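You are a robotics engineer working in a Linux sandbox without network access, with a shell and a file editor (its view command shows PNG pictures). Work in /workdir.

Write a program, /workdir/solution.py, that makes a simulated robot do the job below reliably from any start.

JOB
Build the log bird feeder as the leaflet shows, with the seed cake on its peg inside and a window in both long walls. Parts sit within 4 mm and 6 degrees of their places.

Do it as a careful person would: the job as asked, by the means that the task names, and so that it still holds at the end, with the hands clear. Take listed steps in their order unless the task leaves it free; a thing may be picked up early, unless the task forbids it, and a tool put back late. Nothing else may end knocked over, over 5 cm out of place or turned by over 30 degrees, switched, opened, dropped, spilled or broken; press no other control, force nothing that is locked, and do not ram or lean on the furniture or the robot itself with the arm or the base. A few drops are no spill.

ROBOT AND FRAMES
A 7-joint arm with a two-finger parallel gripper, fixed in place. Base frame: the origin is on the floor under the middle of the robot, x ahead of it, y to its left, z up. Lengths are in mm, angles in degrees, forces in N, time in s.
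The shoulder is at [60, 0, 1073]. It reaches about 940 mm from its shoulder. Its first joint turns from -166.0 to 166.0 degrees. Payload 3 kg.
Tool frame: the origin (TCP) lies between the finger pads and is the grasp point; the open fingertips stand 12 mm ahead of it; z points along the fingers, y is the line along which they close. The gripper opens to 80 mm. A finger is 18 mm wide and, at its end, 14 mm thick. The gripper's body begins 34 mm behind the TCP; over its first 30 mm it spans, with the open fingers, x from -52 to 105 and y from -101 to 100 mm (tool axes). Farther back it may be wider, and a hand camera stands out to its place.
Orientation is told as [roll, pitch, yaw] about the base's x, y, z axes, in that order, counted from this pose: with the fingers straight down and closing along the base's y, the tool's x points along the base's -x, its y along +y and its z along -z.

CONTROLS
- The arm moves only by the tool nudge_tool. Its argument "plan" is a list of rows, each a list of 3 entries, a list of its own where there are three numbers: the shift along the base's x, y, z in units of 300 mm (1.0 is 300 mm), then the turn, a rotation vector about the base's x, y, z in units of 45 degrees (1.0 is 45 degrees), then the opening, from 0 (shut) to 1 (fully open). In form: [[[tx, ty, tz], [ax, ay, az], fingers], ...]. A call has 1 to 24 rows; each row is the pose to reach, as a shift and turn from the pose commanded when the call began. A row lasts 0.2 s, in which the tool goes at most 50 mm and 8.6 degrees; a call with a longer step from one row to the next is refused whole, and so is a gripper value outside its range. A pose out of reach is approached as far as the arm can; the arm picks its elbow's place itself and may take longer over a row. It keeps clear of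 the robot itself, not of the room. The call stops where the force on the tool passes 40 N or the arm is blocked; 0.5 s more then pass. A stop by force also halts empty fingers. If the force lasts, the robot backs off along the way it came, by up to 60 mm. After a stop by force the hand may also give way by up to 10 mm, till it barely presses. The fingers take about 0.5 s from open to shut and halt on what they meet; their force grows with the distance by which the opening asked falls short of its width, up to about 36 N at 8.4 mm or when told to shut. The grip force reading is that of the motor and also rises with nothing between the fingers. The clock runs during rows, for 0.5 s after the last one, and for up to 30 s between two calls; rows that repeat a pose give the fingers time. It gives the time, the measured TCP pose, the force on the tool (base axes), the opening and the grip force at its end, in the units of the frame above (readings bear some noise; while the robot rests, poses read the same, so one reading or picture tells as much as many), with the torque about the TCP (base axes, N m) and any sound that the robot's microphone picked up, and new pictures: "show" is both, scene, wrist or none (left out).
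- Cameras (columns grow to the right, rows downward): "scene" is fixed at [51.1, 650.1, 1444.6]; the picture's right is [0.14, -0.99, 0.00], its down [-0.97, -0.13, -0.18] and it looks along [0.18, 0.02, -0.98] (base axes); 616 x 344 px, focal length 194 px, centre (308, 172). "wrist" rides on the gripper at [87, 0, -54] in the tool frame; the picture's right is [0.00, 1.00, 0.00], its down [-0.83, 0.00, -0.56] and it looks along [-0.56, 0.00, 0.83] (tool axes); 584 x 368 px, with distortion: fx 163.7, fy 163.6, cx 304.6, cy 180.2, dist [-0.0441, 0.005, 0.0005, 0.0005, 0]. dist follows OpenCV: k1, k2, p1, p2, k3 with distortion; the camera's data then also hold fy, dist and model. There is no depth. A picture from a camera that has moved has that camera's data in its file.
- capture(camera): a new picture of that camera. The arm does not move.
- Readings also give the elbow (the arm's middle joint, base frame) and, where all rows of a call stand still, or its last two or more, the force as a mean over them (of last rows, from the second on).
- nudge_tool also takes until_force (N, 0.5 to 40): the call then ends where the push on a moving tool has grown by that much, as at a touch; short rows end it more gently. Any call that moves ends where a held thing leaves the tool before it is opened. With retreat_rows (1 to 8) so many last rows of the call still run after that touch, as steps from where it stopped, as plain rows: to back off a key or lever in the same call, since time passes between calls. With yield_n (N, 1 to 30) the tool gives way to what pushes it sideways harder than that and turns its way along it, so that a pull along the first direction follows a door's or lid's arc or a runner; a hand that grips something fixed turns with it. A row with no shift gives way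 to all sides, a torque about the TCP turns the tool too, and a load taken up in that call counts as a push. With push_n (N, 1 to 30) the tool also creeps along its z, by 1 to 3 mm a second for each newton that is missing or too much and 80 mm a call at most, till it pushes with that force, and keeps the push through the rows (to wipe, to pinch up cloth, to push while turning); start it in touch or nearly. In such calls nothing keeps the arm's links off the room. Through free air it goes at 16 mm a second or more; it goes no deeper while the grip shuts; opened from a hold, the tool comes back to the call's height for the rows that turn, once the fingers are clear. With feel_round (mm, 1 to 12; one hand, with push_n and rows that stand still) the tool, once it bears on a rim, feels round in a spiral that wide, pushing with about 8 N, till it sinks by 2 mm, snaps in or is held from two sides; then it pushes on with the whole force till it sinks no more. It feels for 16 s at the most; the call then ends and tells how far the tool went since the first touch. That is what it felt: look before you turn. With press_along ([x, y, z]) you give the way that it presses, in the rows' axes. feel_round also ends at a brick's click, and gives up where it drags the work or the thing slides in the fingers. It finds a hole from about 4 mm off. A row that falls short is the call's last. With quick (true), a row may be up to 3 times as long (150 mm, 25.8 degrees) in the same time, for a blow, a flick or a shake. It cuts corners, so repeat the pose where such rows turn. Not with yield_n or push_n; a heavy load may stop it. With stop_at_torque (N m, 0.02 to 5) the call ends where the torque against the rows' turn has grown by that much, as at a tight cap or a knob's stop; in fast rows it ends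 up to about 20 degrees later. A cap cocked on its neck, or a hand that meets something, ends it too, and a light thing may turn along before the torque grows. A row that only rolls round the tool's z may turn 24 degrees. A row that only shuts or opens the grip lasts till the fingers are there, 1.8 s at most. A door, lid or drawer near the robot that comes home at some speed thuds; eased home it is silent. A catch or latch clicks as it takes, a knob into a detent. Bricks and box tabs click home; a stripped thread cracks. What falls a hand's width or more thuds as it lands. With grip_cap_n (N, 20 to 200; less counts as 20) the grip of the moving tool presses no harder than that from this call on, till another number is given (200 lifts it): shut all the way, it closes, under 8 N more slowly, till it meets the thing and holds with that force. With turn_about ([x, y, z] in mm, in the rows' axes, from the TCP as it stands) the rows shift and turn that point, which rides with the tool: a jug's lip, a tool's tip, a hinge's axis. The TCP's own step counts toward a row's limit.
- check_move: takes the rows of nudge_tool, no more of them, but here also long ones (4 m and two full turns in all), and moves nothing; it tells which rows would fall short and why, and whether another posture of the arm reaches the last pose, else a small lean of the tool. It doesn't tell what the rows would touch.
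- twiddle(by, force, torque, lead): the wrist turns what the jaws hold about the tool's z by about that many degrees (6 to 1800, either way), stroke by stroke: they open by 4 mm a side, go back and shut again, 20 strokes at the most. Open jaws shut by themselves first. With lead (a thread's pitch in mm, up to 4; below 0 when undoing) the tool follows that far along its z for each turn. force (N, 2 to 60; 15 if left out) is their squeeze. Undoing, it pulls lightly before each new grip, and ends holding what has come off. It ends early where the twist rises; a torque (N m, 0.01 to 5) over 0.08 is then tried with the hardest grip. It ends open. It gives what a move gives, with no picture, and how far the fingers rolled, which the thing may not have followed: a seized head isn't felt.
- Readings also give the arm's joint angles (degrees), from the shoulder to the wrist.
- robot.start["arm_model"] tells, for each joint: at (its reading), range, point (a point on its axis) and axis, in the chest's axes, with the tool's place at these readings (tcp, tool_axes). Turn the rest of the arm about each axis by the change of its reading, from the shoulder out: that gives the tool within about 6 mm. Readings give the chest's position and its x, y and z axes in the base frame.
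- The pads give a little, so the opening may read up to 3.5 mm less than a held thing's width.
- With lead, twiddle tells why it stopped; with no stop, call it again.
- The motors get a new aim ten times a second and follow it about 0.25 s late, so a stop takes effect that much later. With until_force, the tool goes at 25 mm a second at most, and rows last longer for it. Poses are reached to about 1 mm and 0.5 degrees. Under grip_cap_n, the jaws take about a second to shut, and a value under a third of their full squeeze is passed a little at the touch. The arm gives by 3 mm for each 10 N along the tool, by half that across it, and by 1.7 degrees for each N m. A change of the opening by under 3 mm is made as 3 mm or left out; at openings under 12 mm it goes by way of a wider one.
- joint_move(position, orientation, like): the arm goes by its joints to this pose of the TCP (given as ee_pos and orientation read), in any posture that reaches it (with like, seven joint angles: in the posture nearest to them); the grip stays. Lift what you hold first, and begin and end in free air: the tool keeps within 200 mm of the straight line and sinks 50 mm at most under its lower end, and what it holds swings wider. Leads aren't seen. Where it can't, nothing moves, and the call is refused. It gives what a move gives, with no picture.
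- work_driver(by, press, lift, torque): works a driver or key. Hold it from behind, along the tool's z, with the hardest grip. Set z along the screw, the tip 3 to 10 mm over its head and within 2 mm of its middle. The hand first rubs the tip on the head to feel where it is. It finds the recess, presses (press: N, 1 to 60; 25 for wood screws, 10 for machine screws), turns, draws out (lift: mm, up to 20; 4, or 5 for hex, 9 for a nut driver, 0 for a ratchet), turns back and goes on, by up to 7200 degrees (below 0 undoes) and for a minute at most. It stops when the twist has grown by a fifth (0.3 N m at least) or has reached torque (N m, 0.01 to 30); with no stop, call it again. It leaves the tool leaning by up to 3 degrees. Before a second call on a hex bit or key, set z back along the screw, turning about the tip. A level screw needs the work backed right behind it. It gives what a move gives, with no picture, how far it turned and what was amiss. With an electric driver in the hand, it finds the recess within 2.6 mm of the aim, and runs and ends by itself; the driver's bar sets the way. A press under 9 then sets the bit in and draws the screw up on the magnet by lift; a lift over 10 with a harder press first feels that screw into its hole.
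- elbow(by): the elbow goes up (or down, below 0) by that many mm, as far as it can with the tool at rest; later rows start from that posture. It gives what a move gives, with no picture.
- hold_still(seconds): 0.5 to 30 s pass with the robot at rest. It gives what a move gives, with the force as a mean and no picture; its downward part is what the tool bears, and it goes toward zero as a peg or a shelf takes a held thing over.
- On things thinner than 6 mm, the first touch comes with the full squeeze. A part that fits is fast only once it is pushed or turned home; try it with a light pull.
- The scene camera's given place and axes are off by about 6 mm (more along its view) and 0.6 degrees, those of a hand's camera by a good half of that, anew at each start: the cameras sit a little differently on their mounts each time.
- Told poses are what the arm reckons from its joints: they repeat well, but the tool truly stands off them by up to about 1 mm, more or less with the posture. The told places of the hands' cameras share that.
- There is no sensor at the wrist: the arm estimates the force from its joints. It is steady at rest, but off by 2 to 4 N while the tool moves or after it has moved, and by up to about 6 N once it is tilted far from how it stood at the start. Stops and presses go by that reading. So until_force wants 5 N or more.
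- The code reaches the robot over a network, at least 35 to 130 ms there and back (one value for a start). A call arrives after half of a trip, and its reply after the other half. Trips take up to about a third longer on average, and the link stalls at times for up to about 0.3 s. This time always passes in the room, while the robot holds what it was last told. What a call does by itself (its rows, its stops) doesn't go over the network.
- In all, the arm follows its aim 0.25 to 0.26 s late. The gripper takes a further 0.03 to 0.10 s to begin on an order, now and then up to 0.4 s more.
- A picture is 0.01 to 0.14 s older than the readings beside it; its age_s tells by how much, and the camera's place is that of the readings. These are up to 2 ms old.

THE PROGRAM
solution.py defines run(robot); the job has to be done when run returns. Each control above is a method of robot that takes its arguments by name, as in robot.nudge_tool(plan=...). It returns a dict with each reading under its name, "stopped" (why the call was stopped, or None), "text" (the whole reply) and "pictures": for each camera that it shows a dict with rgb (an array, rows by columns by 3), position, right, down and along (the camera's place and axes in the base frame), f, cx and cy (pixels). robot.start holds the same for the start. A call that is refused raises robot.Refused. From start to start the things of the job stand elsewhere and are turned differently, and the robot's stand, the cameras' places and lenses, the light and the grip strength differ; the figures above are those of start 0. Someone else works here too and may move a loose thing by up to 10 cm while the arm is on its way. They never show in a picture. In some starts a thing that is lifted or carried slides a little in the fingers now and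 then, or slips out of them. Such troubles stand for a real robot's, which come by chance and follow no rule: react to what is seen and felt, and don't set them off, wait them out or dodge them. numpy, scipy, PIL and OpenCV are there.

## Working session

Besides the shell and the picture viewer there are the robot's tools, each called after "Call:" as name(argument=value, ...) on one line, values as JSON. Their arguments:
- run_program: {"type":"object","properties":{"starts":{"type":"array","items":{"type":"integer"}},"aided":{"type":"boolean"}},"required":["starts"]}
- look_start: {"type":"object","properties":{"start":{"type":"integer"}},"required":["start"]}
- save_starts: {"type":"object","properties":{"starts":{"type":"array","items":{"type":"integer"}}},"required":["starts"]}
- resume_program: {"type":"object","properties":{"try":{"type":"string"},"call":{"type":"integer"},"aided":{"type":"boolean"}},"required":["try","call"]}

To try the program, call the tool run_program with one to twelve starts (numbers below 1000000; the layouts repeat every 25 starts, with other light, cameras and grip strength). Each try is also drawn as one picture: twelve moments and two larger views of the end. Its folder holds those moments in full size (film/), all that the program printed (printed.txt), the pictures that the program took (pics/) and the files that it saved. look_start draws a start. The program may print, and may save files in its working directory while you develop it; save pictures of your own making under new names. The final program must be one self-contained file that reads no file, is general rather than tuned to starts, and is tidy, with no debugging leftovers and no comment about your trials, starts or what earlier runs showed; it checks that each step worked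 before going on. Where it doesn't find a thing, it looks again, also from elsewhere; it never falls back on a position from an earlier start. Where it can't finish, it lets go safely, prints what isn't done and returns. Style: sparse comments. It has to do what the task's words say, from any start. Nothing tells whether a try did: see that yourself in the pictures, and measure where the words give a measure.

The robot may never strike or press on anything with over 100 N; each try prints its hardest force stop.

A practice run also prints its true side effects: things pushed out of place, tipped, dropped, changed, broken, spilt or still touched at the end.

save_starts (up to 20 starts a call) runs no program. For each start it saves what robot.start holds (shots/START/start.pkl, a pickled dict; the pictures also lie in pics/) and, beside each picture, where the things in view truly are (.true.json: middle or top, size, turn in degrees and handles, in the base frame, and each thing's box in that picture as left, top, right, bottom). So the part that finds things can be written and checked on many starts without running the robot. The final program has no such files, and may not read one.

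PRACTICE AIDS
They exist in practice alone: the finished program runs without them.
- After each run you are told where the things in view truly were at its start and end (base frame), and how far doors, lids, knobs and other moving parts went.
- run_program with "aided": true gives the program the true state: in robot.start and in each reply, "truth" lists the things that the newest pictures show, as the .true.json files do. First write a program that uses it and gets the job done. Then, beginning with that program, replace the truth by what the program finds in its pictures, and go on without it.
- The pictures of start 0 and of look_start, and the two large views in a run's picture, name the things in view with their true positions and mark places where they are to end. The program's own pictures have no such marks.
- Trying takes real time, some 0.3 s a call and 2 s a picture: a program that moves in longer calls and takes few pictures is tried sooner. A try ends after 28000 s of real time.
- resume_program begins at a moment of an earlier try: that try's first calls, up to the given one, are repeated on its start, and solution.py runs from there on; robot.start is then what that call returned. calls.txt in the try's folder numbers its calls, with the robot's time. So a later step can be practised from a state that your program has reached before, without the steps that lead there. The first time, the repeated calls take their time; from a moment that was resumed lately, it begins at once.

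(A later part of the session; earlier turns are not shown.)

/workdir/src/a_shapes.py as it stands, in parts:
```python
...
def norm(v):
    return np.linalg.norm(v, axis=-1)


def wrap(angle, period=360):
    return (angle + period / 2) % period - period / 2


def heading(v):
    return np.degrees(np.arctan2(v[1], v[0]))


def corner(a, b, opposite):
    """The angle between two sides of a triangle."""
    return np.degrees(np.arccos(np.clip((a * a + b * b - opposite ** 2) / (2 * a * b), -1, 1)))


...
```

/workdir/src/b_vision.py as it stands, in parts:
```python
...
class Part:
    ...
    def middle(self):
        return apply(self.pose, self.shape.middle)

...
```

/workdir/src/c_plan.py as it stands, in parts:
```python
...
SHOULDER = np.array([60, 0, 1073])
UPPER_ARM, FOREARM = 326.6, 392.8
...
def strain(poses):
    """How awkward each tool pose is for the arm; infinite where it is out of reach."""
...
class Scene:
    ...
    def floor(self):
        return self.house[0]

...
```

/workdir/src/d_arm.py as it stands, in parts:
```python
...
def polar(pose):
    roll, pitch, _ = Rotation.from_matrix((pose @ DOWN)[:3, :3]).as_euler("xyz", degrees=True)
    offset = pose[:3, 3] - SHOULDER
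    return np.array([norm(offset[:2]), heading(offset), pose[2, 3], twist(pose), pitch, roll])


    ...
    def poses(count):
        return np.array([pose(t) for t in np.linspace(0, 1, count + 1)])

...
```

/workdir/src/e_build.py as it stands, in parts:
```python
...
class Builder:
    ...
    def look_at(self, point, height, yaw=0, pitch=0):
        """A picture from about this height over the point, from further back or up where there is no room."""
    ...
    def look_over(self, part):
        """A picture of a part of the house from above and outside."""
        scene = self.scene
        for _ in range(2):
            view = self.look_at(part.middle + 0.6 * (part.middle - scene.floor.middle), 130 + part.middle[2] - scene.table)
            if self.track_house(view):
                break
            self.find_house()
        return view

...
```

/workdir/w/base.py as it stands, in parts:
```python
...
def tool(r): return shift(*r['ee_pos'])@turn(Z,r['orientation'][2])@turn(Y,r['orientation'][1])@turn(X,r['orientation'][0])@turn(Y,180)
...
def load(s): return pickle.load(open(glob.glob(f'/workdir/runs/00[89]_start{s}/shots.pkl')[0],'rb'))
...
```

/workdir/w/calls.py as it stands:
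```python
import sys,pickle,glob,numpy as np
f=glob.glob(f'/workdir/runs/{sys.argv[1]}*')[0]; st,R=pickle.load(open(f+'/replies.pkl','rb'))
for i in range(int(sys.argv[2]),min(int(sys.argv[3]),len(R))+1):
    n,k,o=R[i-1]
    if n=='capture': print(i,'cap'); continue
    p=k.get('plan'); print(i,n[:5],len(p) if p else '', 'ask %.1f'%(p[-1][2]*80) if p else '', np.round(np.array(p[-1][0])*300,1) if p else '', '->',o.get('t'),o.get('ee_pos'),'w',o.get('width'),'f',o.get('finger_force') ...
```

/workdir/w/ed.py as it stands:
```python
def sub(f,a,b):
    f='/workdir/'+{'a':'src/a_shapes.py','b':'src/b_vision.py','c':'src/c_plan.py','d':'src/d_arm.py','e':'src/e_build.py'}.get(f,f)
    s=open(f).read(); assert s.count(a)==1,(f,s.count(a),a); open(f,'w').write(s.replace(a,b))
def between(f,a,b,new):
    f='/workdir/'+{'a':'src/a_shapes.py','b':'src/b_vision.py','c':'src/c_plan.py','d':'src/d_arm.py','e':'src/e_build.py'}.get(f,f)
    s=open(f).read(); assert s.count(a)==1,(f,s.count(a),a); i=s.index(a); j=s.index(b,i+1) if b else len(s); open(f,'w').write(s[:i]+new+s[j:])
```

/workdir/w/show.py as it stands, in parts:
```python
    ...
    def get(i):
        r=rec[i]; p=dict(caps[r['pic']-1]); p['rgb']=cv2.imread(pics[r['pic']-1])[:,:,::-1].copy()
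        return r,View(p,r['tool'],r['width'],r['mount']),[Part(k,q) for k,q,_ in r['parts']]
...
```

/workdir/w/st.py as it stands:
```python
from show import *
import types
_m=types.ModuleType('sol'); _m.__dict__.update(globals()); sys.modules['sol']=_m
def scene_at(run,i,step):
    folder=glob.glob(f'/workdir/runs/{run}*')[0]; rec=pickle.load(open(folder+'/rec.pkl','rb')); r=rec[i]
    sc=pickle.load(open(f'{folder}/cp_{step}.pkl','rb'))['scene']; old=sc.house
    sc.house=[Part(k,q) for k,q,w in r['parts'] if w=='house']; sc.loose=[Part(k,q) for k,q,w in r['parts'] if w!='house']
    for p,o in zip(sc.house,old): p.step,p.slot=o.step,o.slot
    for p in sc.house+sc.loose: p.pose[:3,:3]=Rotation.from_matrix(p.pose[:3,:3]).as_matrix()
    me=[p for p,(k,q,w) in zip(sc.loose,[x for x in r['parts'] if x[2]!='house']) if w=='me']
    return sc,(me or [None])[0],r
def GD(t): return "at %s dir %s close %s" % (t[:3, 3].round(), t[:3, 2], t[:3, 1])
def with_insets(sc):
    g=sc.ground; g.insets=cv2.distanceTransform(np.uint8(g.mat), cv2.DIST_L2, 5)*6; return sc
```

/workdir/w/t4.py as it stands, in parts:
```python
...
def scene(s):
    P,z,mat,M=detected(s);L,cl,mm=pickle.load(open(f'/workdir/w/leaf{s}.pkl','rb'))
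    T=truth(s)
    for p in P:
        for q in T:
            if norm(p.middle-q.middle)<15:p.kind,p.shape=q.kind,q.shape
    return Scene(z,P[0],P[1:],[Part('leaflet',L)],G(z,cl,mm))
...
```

View /workdir/w/a.png

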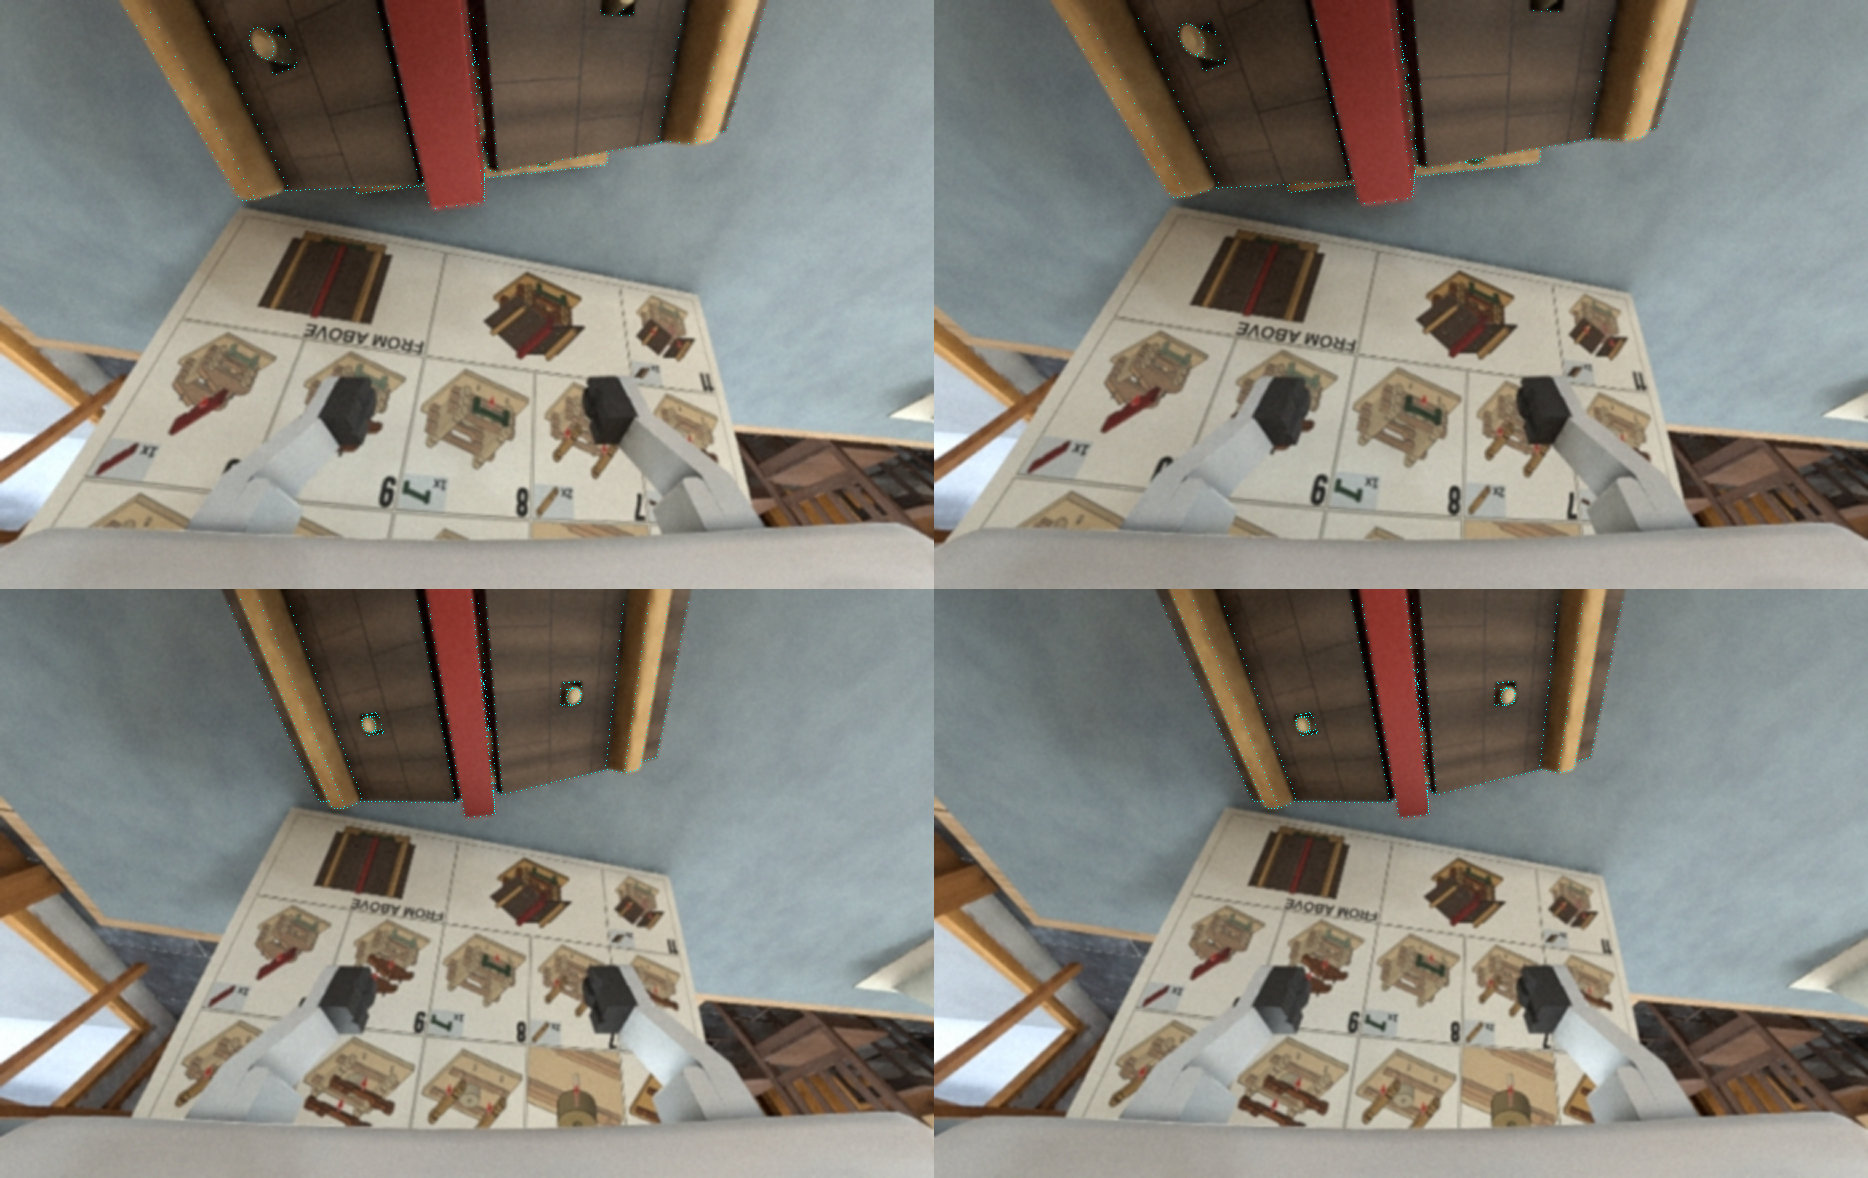

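```bash
cd /workdir/w; python3 - <<'E'
from ed import *
sub('e','''            view = self.look_at(part.middle + 0.6 * (part.middle - scene.floor.middle), 130 + part.middle[2] - scene.table)
''','''            outward = part.middle - scene.floor.middle
            yaw = 45 + np.clip(wrap(heading(-outward) - heading(part.middle - SHOULDER) - 45), -115, 115)
            view = self.look_at(part.middle + 0.6 * outward, 130 + part.middle[2] - scene.table, yaw)
''')
E
cd ..; sed -n '/STEP 5/,/STEP 6/p' runs/055_start547/log.txt | cut -c1-200 | grep -v "ring\|slot\|house True\|   down"; echo; sed -n '/STEP 8/,/STEP 9/p' runs/055_start548/log.txt | cut -c1-200; echo;  sed -n '/STEP 0/,/STEP 1 /p' runs/055_start540/log.txt | cut -c1-200; python3 w/calls.py 055_start540 54 66
```

```text
 230  381  807 === STEP 5 short log
 230  381  807 pick short log [212. 476. 753.] c1.3 at [ 0.  0. 20.] dir [ 0.  0. -1.] close [0. 1. 0.] open 40
 232  386  813   there True short log 0.85 [-0.22  0.22  0.    0.   -0.   -0.22]
 235  390  818   grip 17.0 41.4
 238  395  829   held 0.65 [-0.35 -0.02  0.88 -0.13  0.01 -0.04] w 17.0
 240  396  832   held 0.66 [ 0.01 -0.03 -0.01  0.01 -0.01 -0.07] w 17.0
 242  398  836   insert from [ 0.38 -0.12  8.75  0.08  0.1  -0.14]
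 243  400  840   inserted 0.6
 247  404  847     seat short log 0.67 [ 0.15 -0.3   0.41 -0.04  0.2   0.42] 1.1
 247  404  847   seated 0.67 [-0.   -0.25  0.    0.    0.    0.35]
 247  404  848 pick short log [449. 196. 750.] c94.4 at [-18.  10.  12.] dir [ 0.71 -0.71 -0.  ] close [ 0. -0.  1.] open 46
 251  415  859   straighten [13.3, 7.6, 13.0, 169.2, 1.7, -32.7, -183.3] [27.3, -21.5, -1.1, 142.1, -0.5, 59.5, -179.5]
 253  419  865   there True short log 0.84 [-0.27  0.   -0.64 -0.    0.02 -0.  ]
 255  422  867   BACK OFF [ 7.4  -0.69 -7.05 -0.08 -0.1  -0.02] 46.0
 256  423  868   SEARCH [] [448.07 196.23 749.83]
 259  433  879    spotted 1 (260, 0.55, (0,)) []
 259  433  879   SEARCHED [] missing []
 259  433  879   PICK FAILED 80.0
 259  433  879 pick short log [448. 196. 750.] c99.4 at [-63.   7.  12.] dir [ 0.71 -0.71 -0.  ] close [ 0. -0.  1.] open 46
 262  444  891   there True short log 0.79 [-0.27  0.   -0.28 -0.    0.01 -0.  ]
 264  445  893   BACK OFF [ 29.62  -0.86 -28.81   0.34  -0.3    0.06] 46.0
 265  446  894   SEARCH [] [447.7  196.35 749.83]
 268  456  905    spotted 1 (260, 0.55, (0,)) []
 268  456  905   SEARCHED [] missing []
 268  456  905   PICK FAILED 80.0
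 268  456  905 pick short log [448. 196. 750.] c100.4 at [-18.  10.  12.] dir [ 0.71 -0.71 -0.  ] close [ 0. -0.  1.] open 46
 271  466  915   there True short log 0.85 [ 0.16  0.    0.49 -0.    0.01  0.  ]
 273  469  919   BACK OFF [ 9.16 -0.33 -7.86  0.04  0.1  -0.14] 46.0
 274  470  920   SEARCH [] [448.08 195.99 749.83]
 277  480  929    spotted 1 (260, 0.55, (0,)) []
 277  480  929   SEARCHED [] missing []
 277  480  929   PICK FAILED 80.0
 277  480  929 pick short log [448. 196. 750.] c105.4 at [-63.   7.  12.] dir [ 0.71 -0.71 -0.  ] close [ 0. -0.  1.] open 46
 280  490  942   there True short log 0.80 [ 0.12  0.   -0.24  0.    0.06  0.  ]
 282  492  944   BACK OFF [ 29.98  -0.67 -28.47  -0.11  -0.     0.01] 46.0
 283  493  945   SEARCH [] [448.08 196.27 749.83]
 286  503  955    spotted 1 (260, 0.55, (0,)) []
 286  503  955   SEARCHED [] missing []
 286  503  955   PICK FAILED 80.0
 286  503  956 pick short log [448. 196. 750.] c118.4 at [-18.  10.  12.] dir [ 0.71 -0.71 -0.  ] close [ 0. -0.  1.] open 46
 289  514  966   there True short log 0.84 [ 0.22  0.   -0.11 -0.   -0.07  0.  ]
 291  517  969   BACK OFF [ 6.2   0.25 -5.67  0.07 -0.4  -0.38] 46.0
 292  518  970   SEARCH [] [448.21 196.46 749.83]
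 295  527  980    spotted 1 (260, 0.55, (0,)) []
 295  527  980   SEARCHED [] missing []
 295  527  980   PICK FAILED 80.0
 295  527  981 pick short log [448. 196. 750.] c123.4 at [-63.   7.  12.] dir [ 0.71 -0.71 -0.  ] close [ 0. -0.  1.] open 46
 298  538  991   there True short log 0.79 [-0.41  0.    0.41  0.    0.05  0.  ]
 300  540  993   BACK OFF [ 28.81  -0.05 -27.75   0.17  -0.4    0.43] 46.0
 301  541  994   SEARCH [] [448.05 195.91 749.83]
 304  551 1005    spotted 1 (260, 0.55, (0,)) []
 304  551 1005   SEARCHED [] missing []
 304  551 1005   PICK FAILED 80.0
 304  551 1006 pick short log [448. 196. 750.] c138.3 at [-18.   8.  12.] dir [ 0. -1. -0.] close [ 0.  0. -1.] open 46
 306  553 1009   there True short log 0.76 [ 0.41  0.   -0.48  0.   -0.06  0.  ]
 309  558 1013   grip 23.0 40.7
 310  559 1015   SET ASIDE
 311  559 1016   held 0.71 [-0.47  0.76 -0.23  0.19  0.24 -0.34] w 23.0
 313  562 1021   held 0.71 [ 0.09  0.    0.06 -0.24 -0.08  0.21] w 23.0
 318  567 1028   there True short log 0.80 [0.14 0.   0.77 0.   0.22 0.  ]
 318  567 1029 pick short log [317. 296. 750.] c77.1 at [18. 10. 12.] dir [-0.71 -0.71 -0.  ] close [ 0.  0. -1.] open 46
 320  570 1032   there True short log 0.83 [ 0.52  0.    0.08  0.   -0.   -0.  ]
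 323  574 1037   grip 23.2 41.2
 324  576 1039   SET ASIDE
 325  576 1040   held 0.81 [-0.21  1.11 -0.15 -0.01 -0.17  0.27] w 23.2
 328  584 1054   held 0.71 [ 0.07 -0.37  0.01 -0.21  0.11  0.04] w 23.2
 333  590 1063   there True short log 0.67 [ 0.02  1.14  0.15 -0.93 -0.07  0.41]
 333  590 1064 pick short log [305. 307. 810.] c28.3 at [36.  0. 19.] dir [-0.71  0.   -0.71] close [0. 1. 0.] open 40
 336  598 1071   there True short log 0.78 [ 0.08  0.25  0.56  1.02  0.16 -0.45]
 339  603 1075   grip 17.5 40.6
 340  604 1077   SET ASIDE
 341  604 1078   held 0.72 [ 0.4  -0.24  0.1   0.08  0.02  0.52] w 17.5
 344  612 1093   held 0.71 [-0.02  0.19  0.14 -0.07  0.16 -0.09] w 17.5
 349  617 1100   there True short log 0.80 [0.   0.79 0.   0.   0.   0.  ]
 349  617 1100 pick short log [292. 319. 753.] c1.3 at [ 0.  0. 20.] dir [ 0.  0. -1.] close [0. 1. 0.] open 40
 351  620 1104   there True short log 0.71 [-0.49  0.01  0.   -0.   -0.   -0.09]
 354  625 1108   grip 17.0 41.4
 357  630 1116   held 0.72 [-0.33 -0.01  0.79 -0.05 -0.05  0.33] w 17.0
 359  631 1118   held 0.64 [ 0.14 -0.02  0.61  0.03 -0.63 -0.03] w 17.0
 361  633 1121   insert from [-0.46 -0.38  8.4  -0.23  0.02  0.43]
 362  635 1124   inserted 0.8
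 366  639 1131     seat short log 0.71 [-0.34  0.05  0.28 -0.13  0.13  0.27] 0.6
 366  639 1131   seated 0.71 [-0.72 -0.02  0.    0.    0.    0.27]
 366  639 1131 === STEP 6 perch

 334  546 1062 === STEP 8 ridge
 334  546 1070 pick ridge [ 324. -127.  760.] c0.5 at [ 0.  0. 24.] dir [ 0.17  0.   -0.98] close [0. 1. 0.] open 36
 336  557 1077   there True ridge 0.58 [ 0.3   0.43  0.   -0.    0.   -0.07]
 339  561 1082   grip 13.4 39.1
 343  568 1093   held 0.57 [ 0.03 -0.11  0.02 -1.01 -0.53 -0.1 ] w 13.4
 345  570 1097   held 0.40 [-0.06 -0.17 -0.31 -0.    0.29 -0.16] w 13.4
 345  570 1097   house True [0.5] [ 0.34 -0.5  -0.03  0.    0.   -0.12]
 345  570 1097   slot [ 0.43 -0.35  0.03  0.   -0.    0.24]
 347  573 1103   insert from [-0.49  0.19 24.16 -0.03 -0.14  0.16]
 348  577 1109      down [ 0.15  0.19  0.16 -0.03 -0.24  0.06] [0.1, -0.3, 5.4]
 348  577 1109   inserted 0.2
 352  581 1116   house True [0.4] [-0.03  0.01  0.07  0.    0.   -0.02]
 352  581 1116   slot [-0.37  0.47  0.03 -0.    0.    0.23]
 352  581 1116     seat ridge 0.66 [ 1.    0.51  3.17 -0.24 -1.67  0.  ] 5.8
 354  583 1119   house True [0.52] [ 0.21 -0.04 -0.16  0.    0.    0.02]
 354  583 1119   slot [-0.23  0.52  0.03 -0.    0.    0.32]
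 354  583 1120     CHECK again ridge 0.74 [ 0.86  0.31  3.24 -0.   -1.67 -0.13] 5.8
 354  583 1120   NOT SEATED 0.74 [ 0.63  0.83  3.27  0.   -1.67  0.18]
 354  583 1120 pick ridge [505. 116. 869.] c0.0 at [ 0.  0. 17.] dir [ 0.  0. -1.] close [0. 1. 0.] open 36
 356  585 1123   there True ridge 0.84 [-1.37  0.13 -2.5  -0.03  1.51 -0.04]
 359  590 1128   grip 13.6 39.1
 362  592 1134   held 0.60 [ 0.47  0.42  0.63 -0.16 -0.52 -0.11] w 13.6
 364  593 1137   held 0.58 [-0.07  0.13 -0.08 -0.03  0.05  0.14] w 13.6
 364  593 1137   house True [0.44] [ 1.12  0.    0.18  0.    0.   -0.09]
 364  593 1137   slot [ 0.18 -0.62  0.03  0.   -0.    0.32]
 366  596 1140   insert from [-0.31  0.16 23.86  0.08  0.06 -0.05]
 367  599 1148      down [ 0.11  0.76  1.76  0.08 -0.04 -0.05] [3.2, 1.9, 1.1]
 368  601 1154      ring [ 0.54  0.31  1.56 -0.12 -0.14  0.55] [-0.8, 1.1, 3.4]
 369  604 1161      ring [ 0.8   0.14  1.27 -0.02 -0.34  0.35] [-1.4, -0.7, 4.6]
 370  607 1173      ring [ 1.44 -0.49  1.36 -0.12 -0.14  0.45] [0.7, -0.9, 3.7]
 370  607 1173   inserted 1.4
 374  611 1181   house True [0.41] [-0.78  0.19  0.08  0.    0.    0.02]
 374  611 1181   slot [ 0.08  0.67  0.03 -0.    0.    0.35]
 374  611 1181     seat ridge 0.81 [-0.52  0.19  0.42 -0.03 -0.07 -0.43] 1.1
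 374  611 1181   seated 0.81 [-0.43  0.86  0.03 -0.    0.   -0.09]
 374  611 1181 === STEP 9 roof half

  53  102  325 === STEP 0 cake
  53  102  395 pick cake [324. 264. 752.] c3.3 at [ 0.  0. 17.] dir [ 0.  0. -1.] close [0. 1. 0.] open 72
  55  130  408   there True cake 0.51 [-0.32 -0.05 -0.    0.    0.    0.  ]
  60  137  414 STOP stopped in row 3: the held thing left the tool; the commanded pose is now the measured one [322.0, 262.7, 758.3] [0.0, 0.6, 0.8] 44.5
  64  144  424   held 0.33 [-0.09  0.48 -0.95  0.81  0.56  0.  ] w 46.9
  64  144  424   SLID cake 0.33 [-0.09  0.48 -0.95  0.81  0.56  0.  ]
  66  145  427   held 0.29 [ 0.05 -0.06 -0.    0.03 -0.18  0.  ] w 46.9
  66  145  427   SLID cake 0.29 [ 0.05 -0.06 -0.    0.03 -0.18  0.  ]
  66  145  428   house True [0.71] [-0.36  0.24 -0.2   0.   -0.    0.03]
  66  145  428   slot [ 0.  0.  0. -0. -0. -0.]
  68  146  430   insert from [ 0.66  0.31 22.85  0.14  0.08  0.05]
  69  150  434      down [-0.03 -0.05 -1.05  0.14  0.08  0.05] [-0.7, 0.8, 1.8]
  69  150  434   inserted -1.0
  73  153  439   house True [0.71] [ 0.35  0.09  0.09  0.   -0.    0.  ]
  73  153  439   slot [-0.  0.  0. -0.  0.  0.]
  73  153  440     seat cake 0.59 [ 0.92 -0.41 -0.33 -0.03  1.39  0.02] 1.8
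  73  153  440   seated 0.59 [ 0.92 -0.41 -0.    0.    0.    0.02]
  73  153  440 === STEP 1 short log
54 nudge 21 ask 72.0 [ 451.1 -419.8  -78.1] -> 129.5 [322.5, 263.1, 812.5] w 72.0 f 0.1 [-1.3, -0.2, 0.0] 
55 cap
56 nudge 1 ask 72.0 [ -0.3  -0.  -14.7] -> 131.1 [322.2, 263.0, 797.8] w 72.0 f 0.0 [-0.7, -1.0, -0.2] 
57 nudge 9 ask 72.0 [  0.   0. -40.] -> 133.4 [322.0, 262.6, 757.8] w 72.0 f 0.0 [0.0, 0.6, 0.1] 
58 nudge 3 ask 56.0 [0. 0. 0.] -> 134.8 [321.9, 262.6, 757.8] w 56.0 f 0.0 [0.0, 0.3, 0.1] 
59 nudge 3 ask 50.2 [0. 0. 0.] -> 136.1 [322.0, 262.6, 757.8] w 50.1 f 0.0 [0.2, 0.2, 0.1] 
60 nudge 3 ask 47.0 [0. 0. 0.] -> 137.2 [322.0, 262.7, 758.3] w 44.5 f 3.0 [0.0, 0.6, 0.8] stopped in row 3: the held thing left the too
61 nudge 2 ask 47.0 [0. 0. 0.] -> 138.6 [322.0, 262.7, 758.6] w 47.1 f 1.6 [0.3, 0.5, 0.5] 
62 nudge 3 ask 47.0 [ 0.  0. 30.] -> 139.8 [321.4, 262.4, 788.3] w 47.6 f 4.5 [0.1, -0.8, -0.9] 
63 nudge 16 ask 47.0 [ 54.5 208.1  43.3] -> 143.6 [376.8, 471.2, 831.8] w 46.9 f 1.0 [0.4, -0.6, -1.3] 
64 cap
65 nudge 2 ask 47.0 [  0.8   0.3 -23.1] -> 144.7 [377.2, 471.3, 808.6] w 46.9 f 1.3 [-0.6, -0.4, -0.2] 
66 cap
```

```bash
cd /workdir; python3 - <<'E'
import pickle,glob
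for f in sorted(glob.glob('/workdir/runs/0[45]*/replies.pkl')):
    try: st,rep=pickle.load(open(f,'rb'))
    except Exception as e: continue
    for i,(n,k,o) in enumerate(rep):
        if n=='nudge_tool' and abs(k['plan'][0][2]*80-50.2)<0.01:
            seq=[(round(r[2]['width'],1),r[2]['finger_force']) for r in rep[i:i+6] if r[0]=='nudge_tool']
            if min(w for w,_ in seq)<46 or max(f for _,f in seq)>3.5 or rep[i+1][2]['stopped']: print(f.split('/')[-2],seq,rep[i+1][2]['stopped'])
E
python3 - <<'E'
import pickle
st,rep=pickle.load(open('/workdir/runs/055_start547/replies.pkl','rb'))
for i in (253,254,262,263,271,272):
    n,k,o=rep[i]; print(i+1,n,{a:b for a,b in k.items() if a!='plan'},len(k.get('plan',[])),o.get('text','')[:700].replace('\n',' | ')); print()
E
```

```text
041_start302 [(50.0, 0.4), (47.0, 1.7), (47.0, 1.4), (47.0, 1.2), (46.8, 1.5)] stopped in row 3: the held thing left the tool; the commanded pose is now the measured one
041_start311 [(50.1, 0.0), (46.8, 1.8), (46.8, 1.1), (46.5, 0.9), (46.5, 1.2)] stopped in row 3: the held thing left the tool; the commanded pose is now the measured one
041_start312 [(49.9, 0.0), (46.8, 1.3), (46.5, 1.3), (46.5, 1.1), (46.5, 0.7)] stopped in row 3: the held thing left the tool; the commanded pose is now the measured one
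041_start321 [(50.2, 0.1), (46.4, 0.9), (46.4, 1.2), (46.4, 1.1), (46.4, 1.1)] stopped in row 3: the held thing left the tool; the commanded pose is now the measured one
042_start302 [(50.0, 0.1), (46.4, 1.7), (46.4, 2.0), (46.4, 1.2), (46.4, 1.6)] stopped in row 3: the held thing left the tool; the commanded pose is now the measured one
042_start302 [(50.0, 0.1), (46.4, 1.0), (46.4, 1.2), (46.4, 1.8), (46.4, 1.4)] stopped in row 3: the held thing left the tool; the commanded pose is now the measured one
042_start309 [(50.2, 0.4), (45.6, 1.5), (45.6, 2.1), (45.6, 1.7), (45.6, 1.5)] None
042_start311 [(50.1, 0.0), (46.5, 1.5), (46.5, 1.9), (46.5, 1.2), (46.5, 0.6)] stopped in row 3: the held thing left the tool; the commanded pose is now the measured one
043_start427 [(50.0, 0.1), (46.2, 1.2), (46.2, 1.6), (46.2, 1.4), (46.2, 1.9)] stopped in row 3: the held thing left the tool; the commanded pose is now the measured one
043_start427 [(50.0, 0.1), (46.6, 1.2), (46.6, 1.3), (46.6, 1.4), (46.6, 0.8)] stopped in row 3: the held thing left the tool; the commanded pose is now the measured one
043_start429 [(50.0, 0.0), (46.6, 1.4), (46.6, 0.8), (46.6, 1.3), (46.6, 1.5), (46.6, 1.3)] stopped in row 3: the held thing left the tool; the commanded pose is now the measured one
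043_start431 [(50.0, 0.0), (46.1, 1.8), (46.1, 1.4), (46.1, 1.6), (46.1, 2.0)] stopped in row 3: the held thing left the tool; the commanded pose is now the measured one
043_start432 [(50.0, 0.1), (47.0, 0.6), (47.0, 1.1), (47.0, 1.3), (47.0, 0.9)] stopped in row 3: the held thing left the tool; the commanded pose is now the measured one
043_start434 [(49.9, 0.9), (46.4, 1.7), (46.4, 1.3), (46.4, 0.9), (46.4, 1.1)] stopped in row 3: the held thing left the tool; the commanded pose is now the measured one
044_start437 [(49.9, 0.1), (46.8, 1.4), (46.8, 1.4), (46.8, 0.8), (46.8, 1.1)] stopped in row 3: the held thing left the tool; the commanded pose is now the measured one
044_start443 [(49.9, 0.0), (46.6, 0.9), (46.6, 1.1), (46.6, 1.0), (46.6, 1.4)] stopped in row 3: the held thing left the tool; the commanded pose is now the measured one
044_start444 [(49.9, 0.1), (47.3, 0.1), (40.0, 10.1), (72.0, 0.1), (72.0, 0.0), (79.8, 0.1)] stopped in row 3: the held thing left the tool; the commanded pose is now the measured one
044_start444 [(49.9, 0.0), (45.5, 1.6), (45.5, 1.5), (45.5, 1.8), (45.5, 1.9)] stopped in row 3: the held thing left the tool; the commanded pose is now the measured one
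044_start446 [(50.1, 0.1), (46.5, 1.9), (46.4, 1.1), (46.4, 1.0), (46.4, 1.6)] stopped in row 3: the held thing left the tool; the commanded pose is now the measured one
045_start449 [(50.2, 0.0), (46.7, 1.8), (46.5, 1.6), (46.5, 0.9), (46.5, 1.7)] stopped in row 3: the held thing left the tool; the commanded pose is now the measured one
045_start451 [(50.0, 0.0), (45.8, 1.2), (45.8, 1.4), (45.8, 1.6), (45.8, 1.4)] None
045_start452 [(50.0, 0.0), (47.0, 1.7), (47.0, 1.9), (46.8, 1.3), (46.8, 1.2)] stopped in row 3: the held thing left the tool; the commanded pose is now the measured one
045_start454 [(50.2, 0.0), (46.2, 1.4), (46.2, 0.7), (46.2, 1.3), (46.5, 1.7)] stopped in row 3: the held thing left the tool; the commanded pose is now the measured one
045_start457 [(50.0, 0.7), (45.5, 1.8), (45.5, 1.6), (45.5, 2.3), (45.5, 1.9)] None
045_start457 [(50.5, 0.0), (46.8, 1.5), (46.8, 1.4), (46.8, 1.9), (46.8, 1.2)] stopped in row 3: the held thing left the tool; the commanded pose is now the measured one
045_start467 [(50.0, 0.1), (47.2, 0.6), (47.5, 0.9), (47.5, 1.1), (47.5, 1.0)] stopped in row 3: the held thing left the tool; the commanded pose is now the measured one
049_start459 [(50.1, 0.0), (46.4, 0.9), (46.4, 1.2), (46.4, 1.1), (46.4, 1.4)] stopped in row 3: the held thing left the tool; the commanded pose is now the measured one
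049_start460 [(50.0, 0.1), (46.6, 2.0), (46.6, 2.3), (46.6, 1.2), (46.6, 0.9)] stopped in row 3: the held thing left the tool; the commanded pose is now the measured one
049_start462 [(49.9, 0.1), (46.4, 1.2), (46.4, 1.3), (46.4, 0.9), (46.4, 1.2)] stopped in row 3: the held thing left the tool; the commanded pose is now the measured one
049_start463 [(50.4, 0.2), (45.6, 1.4), (45.6, 1.6), (45.6, 1.3), (45.6, 1.9)] stopped in row 3: the held thing left the tool; the commanded pose is now the measured one
049_start468 [(50.0, 0.0), (45.2, 2.6), (47.3, 0.1), (46.7, 0.1), (46.7, 0.1)] stopped in row 3: the held thing left the tool; the commanded pose is now the measured one
050_start501 [(50.0, 0.1), (47.3, 0.7), (47.3, 1.1), (47.3, 1.7), (47.6, 3.0)] stopped in row 3: the held thing left the tool; the commanded pose is now the measured one
050_start505 [(49.9, 0.1), (46.7, 1.1), (46.7, 1.6), (46.7, 1.6), (46.7, 1.8)] stopped in row 3: the held thing left the tool; the commanded pose is now the measured one
050_start507 [(50.1, 0.0), (46.8, 1.3), (46.8, 1.2), (46.8, 1.0), (46.8, 1.0)] stopped in row 3: the held thing left the tool; the commanded pose is now the measured one
051_start510 [(50.0, 0.0), (46.3, 0.9), (46.3, 1.4), (46.2, 1.6), (46.2, 1.5)] stopped in row 3: the held thing left the tool; the commanded pose is now the measured one
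051_start515 [(50.0, 0.0), (46.5, 1.4), (46.4, 1.3), (46.4, 1.0), (46.4, 1.1)] stopped in row 3: the held thing left the tool; the commanded pose is now the measured one
051_start516 [(49.9, 0.0), (46.9, 0.0), (47.2, 0.9), (47.2, 0.8), (47.2, 1.1)] stopped in row 3: the held thing left the tool; the commanded pose is now the measured one
051_start519 [(50.1, 0.0), (46.8, 0.4), (46.8, 0.7), (46.8, 1.1), (46.8, 0.8)] stopped in row 3: the held thing left the tool; the commanded pose is now the measured one
051_start520 [(50.0, 0.1), (46.8, 0.0), (47.1, 0.9), (47.1, 1.3), (47.0, 1.0)] stopped in row 3: the held thing left the tool; the commanded pose is now the measured one
054_start525 [(50.0, 0.0), (45.7, 1.0), (45.7, 1.3), (45.7, 1.1), (45.7, 1.6)] stopped in row 3: the held thing left the tool; the commanded pose is now the measured one
054_start527 [(50.0, 0.1), (45.5, 1.6), (45.4, 1.6), (45.4, 2.0), (45.4, 1.5)] None
054_start528 [(50.0, 0.2), (45.9, 1.9), (45.5, 1.2), (45.5, 1.4), (45.5, 1.2), (45.5, 2.0)] stopped in row 3: the held thing left the tool; the commanded pose is now the measured one
054_start529 [(49.9, 0.1), (46.8, 1.4), (46.8, 0.7), (46.8, 1.1), (46.8, 1.1), (46.8, 1.5)] stopped in row 3: the held thing left the tool; the commanded pose is now the measured one
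054_start531 [(50.0, 0.0), (46.6, 1.3), (46.3, 1.3), (46.2, 0.9), (46.8, 2.3)] stopped in row 3: the held thing left the tool; the commanded pose is now the measured one
054_start533 [(50.0, 0.0), (47.3, 1.5), (47.9, 4.1), (48.3, 4.5), (48.3, 4.9)] None
054_start534 [(50.0, 0.3), (45.6, 2.2), (45.6, 1.5), (45.5, 0.6), (45.5, 1.6)] stopped in row 3: the held thing left the tool; the commanded pose is now the measured one
054_start536 [(49.9, 0.0), (47.4, 0.1), (46.5, 4.1), (45.6, 1.6), (45.3, 2.2)] stopped in row 3: the held thing left the tool; the commanded pose is now the measured one
055_start537 [(50.0, 0.1), (46.4, 0.8), (46.4, 1.7), (46.4, 1.3), (46.4, 1.3)] stopped in row 3: the held thing left the tool; the commanded pose is now the measured one
055_start540 [(50.1, 0.0), (44.5, 3.0), (47.1, 1.6), (47.6, 4.5), (46.9, 1.0)] stopped in row 3: the held thing left the tool; the commanded pose is now the measured one
055_start541 [(50.0, 0.1), (46.9, 0.8), (46.9, 0.8), (46.9, 1.1), (46.9, 1.2), (46.9, 0.8)] stopped in row 3: the held thing left the tool; the commanded pose is now the measured one
055_start542 [(50.0, 0.0), (46.4, 1.2), (46.4, 0.5), (46.4, 0.8), (46.4, 1.3)] stopped in row 3: the held thing left the tool; the commanded pose is now the measured one
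055_start544 [(50.0, 0.1), (45.6, 1.8), (45.6, 1.8), (45.6, 1.5), (45.6, 1.4)] stopped in row 3: the held thing left the tool; the commanded pose is now the measured one
055_start546 [(50.0, 0.1), (46.4, 1.0), (46.4, 1.5), (46.4, 1.3), (46.8, 2.6), (46.8, 2.7)] stopped in row 3: the held thing left the tool; the commanded pose is now the measured one
254 nudge_tool {} 1 t: 420.2 | ee_pos: [431.0, 187.3, 800.6] | orientation: [-0.2, 45.0, -152.4] | wrist_force: [-1.3, 0.8, 2.5] | torque: [-0.08, 0.12, 0.16] | width: 46.0 | finger_force: 0.1 | joint angles: [109.0, -66.3, -115.3, 156.1, -159.4, 44.7, -87.1] | elbow: [229.0, -262.7, 1168.1] | joints allow a turn about the tool's z of: [240.0, -150.0] | chest position: [0.0, -0.1, 1073.0] | chest axes: [[1.0, 0.0, 0.0], [0.0, 1.0, 0.0], [0.0, 0.0, 1.0]]

255 nudge_tool {'until_force': 10} 9 t: 422.3 | ee_pos: [431.1, 187.8, 770.8] | orientation: [0.1, 44.9, -152.2] | wrist_force: [-0.6, -0.1, 2.1] | torque: [-0.16, 0.0, 0.26] | width: 46.0 | finger_force: 0.0 | joint angles: [105.3, -79.6, -121.5, 154.5, -164.0, 49.2, -98.5] | elbow: [212.0, -289.0, 1087.1] | out of reach, approached as far as the arm can: row 8 (row 8: joint 5 at its end (1 is at the shoulder); short by 5.0 mm and 0.0 degrees) | joints allow a turn about the tool's z of: [230.0, -120.0] | chest position: [0.0, -0.1, 1073.0] | chest axes: [[1.0, 0.0, 0.0], [0.0, 1.0, 0.0], [0.0, 0.0, 1.0]]

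263 nudge_tool {} 1 t: 444.5 | ee_pos: [391.5, 168.0, 798.7] | orientation: [0.0, 44.7, -151.9] | wrist_force: [-0.9, 1.4, -0.8] | torque: [-0.08, -0.16, 0.2] | width: 46.0 | finger_force: 0.1 | joint angles: [93.6, -78.9, -121.4, 163.8, -163.6, 49.3, -104.8] | elbow: [150.0, -313.3, 1091.9] | joints allow a turn about the tool's z of: [0.0, 0.0] | chest position: [0.2, 0.2, 1073.0] | chest axes: [[1.0, 0.0, -0.0002], [0.0, 1.0, -0.0002], [0.0002, 0.0002, 1.0]]

264 nudge_tool {'until_force': 10} 9 t: 445.3 | ee_pos: [391.0, 167.5, 799.0] | orientation: [-0.4, 44.7, -152.3] | wrist_force: [-0.4, 1.7, 1.4] | torque: [-0.11, 0.06, 0.14] | width: 46.0 | finger_force: 0.0 | joint angles: [93.3, -79.1, -121.5, 163.9, -163.6, 49.3, -104.8] | elbow: [149.0, -314.1, 1090.0] | out of reach, approached as far as the arm can: row 1 (row 1: joint 5 at its end (1 is at the shoulder); short by 6.0 mm and 0.0 degrees) | joints allow a turn about the tool's z of: [240.0, -120.0] | chest position: [0.0, -0.1, 1073.0] | chest axes: [[1.0, 0.0, 0.0], [0.0, 1.0, 0.0], [0.0, 0.0, 1.0]]

272 nudge_tool {} 1 t: 467.1 | ee_pos: [430.2, 187.9, 799.8] | orientation: [0.0, 45.1, -152.1] | wrist_force: [-0.7, -1.4, 2.2] | torque: [0.03, 0.01, 0.26] | width: 46.0 | finger_force: 0.1 | joint angles: [121.0, -46.9, -115.9, 154.1, -163.1, 37.7, -63.1] | elbow: [255.1, -181.0, 1263.1] | joints allow a turn about the tool's z of: [240.0, -150.0] | chest position: [0.0, -0.1, 1073.0] | chest axes: [[1.0, 0.0, 0.0], [0.0, 1.0, 0.0], [0.0, 0.0, 1.0]]

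273 nudge_tool {'until_force': 10} 9 t: 469.1 | ee_pos: [430.9, 188.7, 772.2] | orientation: [0.1, 45.1, -152.0] | wrist_force: [1.2, -0.4, 2.9] | torque: [-0.1, 0.12, 0.35] | width: 46.0 | finger_force: 0.0 | joint angles: [106.6, -77.4, -121.0, 154.5, -163.9, 48.4, -96.0] | elbow: [219.1, -284.1, 1099.9] | out of reach, approached as far as the arm can: row 7 (row 7: joint 5 at its end (1 is at the shoulder); short by 4.0 mm and 0.0 degrees) | joints allow a turn about the tool's z of: [230.0, -120.0] | chest position: [0.0, -0.1, 1073.0] | chest axes: [[1.0, -0.0001, 0.0], [0.0001, 1.0, 0.0], [0.0, 0.0, 1.0]]
```

```bash
cd /workdir/w; cat > t43.py <<'E'
from st import *
def folded(poses):
    axis = poses[:, :3, 2]
    back = SHOULDER - (poses[:, :3, 3] - 207 * axis)
    along, outward = (back * axis).sum(1), -back[:, :2] / norm(back[:, :2])[:, None]
    stretch = np.hypot(along, norm(back - along[:, None] * axis) - 88)
    forearm = 77.8 - np.degrees(np.arctan2(back[:, 2], norm(back[:, :2]) - 88)) - corner(FOREARM, stretch, UPPER_ARM)
    return (np.degrees(np.arctan2((axis[:, :2] * outward).sum(1), -axis[:, 2])) - forearm)[0], stretch[0]
rows=[]
for f in sorted(glob.glob('/workdir/runs/0[345]*/replies.pkl')):
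    try: s,rep=pickle.load(open(f,'rb'))
    except Exception: continue
    for i,(n,k,o) in enumerate(rep):
        if n=='nudge_tool':
            P=tool(o)[None]; fo,st=folded(P); short='out of reach' in o['text']
            if (fo>-8 and k.get('until_force')) or short: rows.append((round(fo),round(st),f.split('/')[-2],i+1,short,round(float(strain(P)[0]),1),polar(P[0]).round().tolist(),np.round(o['joint angles']).tolist(),o['text'].split('out of reach')[1][37:110] if short else ''))
for r in sorted(rows,key=lambda r:-r[0])[:45]: print(*r)
print(len(rows),sum(r[4] for r in rows))
E
python3 t43.py | cut -c1-230
```

```text
66 251 055_start547 282 True 18.0 [371.0, 27.0, 798.0, 181.0, 45.0, 0.0] [94.0, -78.0, -121.0, 164.0, -164.0, 50.0, -103.0] ow 1 (row 1: joint 5 at its end (1 is at the shoulder); short by 6.0 mm a
66 249 055_start547 299 True 17.9 [371.0, 27.0, 800.0, 181.0, 45.0, -0.0] [95.0, -76.0, -120.0, 164.0, -164.0, 48.0, -100.0] ow 1 (row 1: joint 5 at its end (1 is at the shoulder); short by 3.0 mm a
66 251 055_start547 300 True 17.8 [372.0, 27.0, 797.0, 180.0, 45.0, -1.0] [96.0, -76.0, -121.0, 163.0, -164.0, 48.0, -101.0] ow 2 (row 2: joint 5 at its end (1 is at the shoulder); short by 6.0 mm a
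65 249 055_start547 264 True 17.8 [371.0, 27.0, 799.0, 181.0, 45.0, -0.0] [93.0, -79.0, -122.0, 164.0, -164.0, 49.0, -105.0] ow 1 (row 1: joint 5 at its end (1 is at the shoulder); short by 6.0 mm a
62 301 055_start547 255 True 16.9 [416.0, 27.0, 771.0, 181.0, 45.0, 0.0] [105.0, -80.0, -122.0, 154.0, -164.0, 49.0, -98.0] ow 8 (row 8: joint 5 at its end (1 is at the shoulder); short by 5.0 mm a
62 300 055_start547 273 True 16.9 [416.0, 27.0, 772.0, 181.0, 45.0, 0.0] [107.0, -77.0, -121.0, 154.0, -164.0, 48.0, -96.0] ow 7 (row 7: joint 5 at its end (1 is at the shoulder); short by 4.0 mm a
62 301 055_start547 291 True 16.9 [415.0, 27.0, 769.0, 182.0, 45.0, 0.0] [105.0, -80.0, -122.0, 154.0, -164.0, 49.0, -100.0] ow 8 (row 8: joint 5 at its end (1 is at the shoulder); short by 4.0 mm a
60 309 037_start313 233 False 15.9 [424.0, 63.0, 759.0, 167.0, 45.0, -0.0] [40.0, 24.0, 21.0, 149.0, -160.0, 39.0, -15.0] 
50 231 033_start161 226 True 13.4 [393.0, 30.0, 844.0, 74.0, 1.0, -47.0] [-45.0, -57.0, 110.0, 156.0, 160.0, 24.0, -178.0] ow 7 (row 7: the arm would meet the robot's body; short by 0.0 mm and 4.0
49 371 046_start453 33 False 13.1 [502.0, 49.0, 756.0, 168.0, 45.0, 0.0] [22.0, 32.0, 24.0, 136.0, -156.0, 34.0, -26.0] 
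43 328 033_start161 277 False 10.7 [472.0, 26.0, 798.0, 137.0, 55.0, -2.0] [-33.0, 47.0, 62.0, 148.0, -133.0, 78.0, -35.0] 
42 375 048_start453 78 False 10.8 [509.0, 52.0, 757.0, 154.0, 45.0, 0.0] [48.0, 30.0, 5.0, 133.0, -139.0, 32.0, -18.0] 
41 384 034_start222 122 False 10.8 [524.0, 55.0, 763.0, 158.0, 45.0, 0.0] [35.0, 32.0, 20.0, 132.0, -142.0, 34.0, -27.0] 
37 324 033_start161 182 False 9.3 [499.0, 7.0, 844.0, -7.0, -45.0, 0.0] [-75.0, 48.0, 70.0, 145.0, -144.0, 40.0, 109.0] 
36 251 034_start210 308 False 8.9 [434.0, 11.0, 879.0, 1.0, -45.0, -0.0] [-78.0, -21.0, 98.0, 152.0, 156.0, 21.0, -136.0] 
33 343 048_start453 72 True 8.6 [509.0, 52.0, 825.0, 155.0, 45.0, 0.0] [-67.0, -46.0, 129.0, 151.0, 3.0, -33.0, -128.0] ow 18 (row 18: joint 6 at its end (1 is at the shoulder); short by 14.0 m
31 377 033_start152 66 False 7.7 [553.0, 89.0, 836.0, -13.0, -45.0, -0.0] [10.0, 67.0, 72.0, 138.0, -139.0, 55.0, 97.0] 
24 264 048_start453 135 False 6.1 [374.0, 32.0, 765.0, 13.0, -20.0, 0.0] [42.0, 22.0, -4.0, 144.0, 145.0, 6.0, -151.0] 
23 380 033_start152 73 False 5.6 [554.0, 88.0, 844.0, 30.0, -45.0, 1.0] [7.0, 67.0, 62.0, 128.0, -120.0, 12.0, 40.0] 
22 509 037_start306 207 False 5.6 [659.0, 71.0, 756.0, 151.0, 45.0, -0.0] [98.0, 51.0, -30.0, 100.0, -117.0, 6.0, -22.0] 
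21 284 033_start157 129 False 5.1 [374.0, 34.0, 763.0, 121.0, 45.0, 0.0] [124.0, 58.0, -61.0, 160.0, -24.0, -9.0, -56.0] 
21 240 055_start547 249 True 6.6 [421.0, 26.0, 882.0, 181.0, 36.0, 0.0] [13.0, 8.0, 13.0, 169.0, 2.0, -33.0, -183.0] ow 6 (row 6: joint 6 at its end (1 is at the shoulder); short by 7.0 mm a
20 206 033_start157 119 True 8.9 [361.0, 38.0, 843.0, -67.0, -10.0, 26.0] [84.0, 14.0, -53.0, 174.0, -26.0, -33.0, 87.0] ow 4 (row 4: joint 4, 6 at its end (1 is at the shoulder); short by 1.0 m
19 506 033_start161 154 False 4.8 [652.0, 79.0, 757.0, 146.0, 45.0, 0.0] [37.0, 59.0, 48.0, 111.0, -126.0, 54.0, -58.0] 
19 324 051_start513 266 False 4.7 [422.0, 34.0, 759.0, 122.0, 45.0, -0.0] [42.0, 24.0, 2.0, 144.0, -102.0, 42.0, -16.0] 
18 277 033_start157 136 False 4.5 [355.0, 37.0, 756.0, 118.0, 45.0, -0.0] [128.0, 57.0, -61.0, 161.0, -33.0, -6.0, -46.0] 
18 314 034_start203 196 False 4.4 [431.0, 50.0, 765.0, -5.0, -20.0, -1.0] [16.0, 28.0, 23.0, 139.0, -122.0, 10.0, 111.0] 
15 314 033_start157 253 False 3.7 [420.0, 38.0, 756.0, 35.0, -20.0, 0.0] [-83.0, -37.0, 131.0, 145.0, 110.0, 35.0, -122.0] 
15 546 033_start161 140 False 3.7 [725.0, 77.0, 816.0, -18.0, -45.0, 1.0] [63.0, 46.0, 13.0, 95.0, -115.0, 16.0, 118.0] 
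14 370 034_start222 137 False 3.5 [544.0, 54.0, 877.0, -38.0, -45.0, 0.0] [120.0, 47.0, -56.0, 116.0, 165.0, -12.0, -99.0] 
14 369 034_start222 251 False 3.4 [544.0, 54.0, 878.0, -38.0, -45.0, -0.0] [102.0, 34.0, -28.0, 131.0, 84.0, -25.0, -22.0] 
13 265 031_start153 266 False 3.1 [356.0, 31.0, 761.0, 14.0, -10.0, -0.0] [3.0, 25.0, 36.0, 161.0, 46.0, -17.0, -57.0] 
13 356 034_start220 263 False 3.2 [480.0, 58.0, 767.0, -3.0, -20.0, 0.0] [59.0, 29.0, 0.0, 148.0, 6.0, -17.0, -1.0] 
13 277 055_start545 244 False 3.3 [375.0, 41.0, 765.0, 106.0, 20.0, -8.0] [36.0, 19.0, 0.0, 150.0, -103.0, 16.0, -10.0] 
12 375 033_start157 38 False 3.0 [495.0, 2.0, 756.0, 13.0, -20.0, 0.0] [-23.0, 36.0, 31.0, 140.0, 47.0, -17.0, -62.0] 
12 381 033_start157 45 False 3.1 [503.0, 4.0, 756.0, 12.0, -21.0, -1.0] [-19.0, 36.0, 30.0, 139.0, 47.0, -18.0, -61.0] 
12 378 033_start157 98 False 2.9 [498.0, 3.0, 756.0, 11.0, -20.0, 0.0] [-19.0, 35.0, 28.0, 140.0, 45.0, -17.0, -58.0] 
12 354 034_start203 189 False 3.1 [475.0, 47.0, 765.0, -2.0, -20.0, -8.0] [44.0, 28.0, -5.0, 133.0, -108.0, 4.0, 105.0] 
12 266 037_start303 241 False 3.0 [357.0, 31.0, 761.0, 15.0, -10.0, 0.0] [12.0, 22.0, 22.0, 164.0, 22.0, -15.0, -36.0] 
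12 265 049_start478 255 False 3.0 [356.0, 31.0, 761.0, 14.0, -10.0, 0.0] [-7.0, 31.0, 47.0, 156.0, 67.0, -22.0, -79.0] 
11 382 033_start157 52 False 2.7 [504.0, 4.0, 757.0, 11.0, -20.0, -0.0] [-17.0, 35.0, 28.0, 139.0, 47.0, -16.0, -60.0] 
11 384 033_start157 59 False 2.7 [505.0, 4.0, 757.0, 12.0, -20.0, -0.0] [-16.0, 35.0, 27.0, 139.0, 46.0, -16.0, -59.0] 
11 383 033_start157 66 False 2.7 [505.0, 4.0, 757.0, 12.0, -20.0, 0.0] [-17.0, 35.0, 27.0, 139.0, 45.0, -16.0, -58.0] 
11 380 033_start157 82 False 2.8 [501.0, 3.0, 757.0, 11.0, -20.0, -0.0] [-24.0, 39.0, 36.0, 135.0, 64.0, -20.0, -78.0] 
10 281 031_start153 243 False 2.4 [376.0, 38.0, 764.0, 11.0, -10.0, 0.0] [26.0, 21.0, 14.0, 162.0, 14.0, -12.0, -24.0] 
651 126
```

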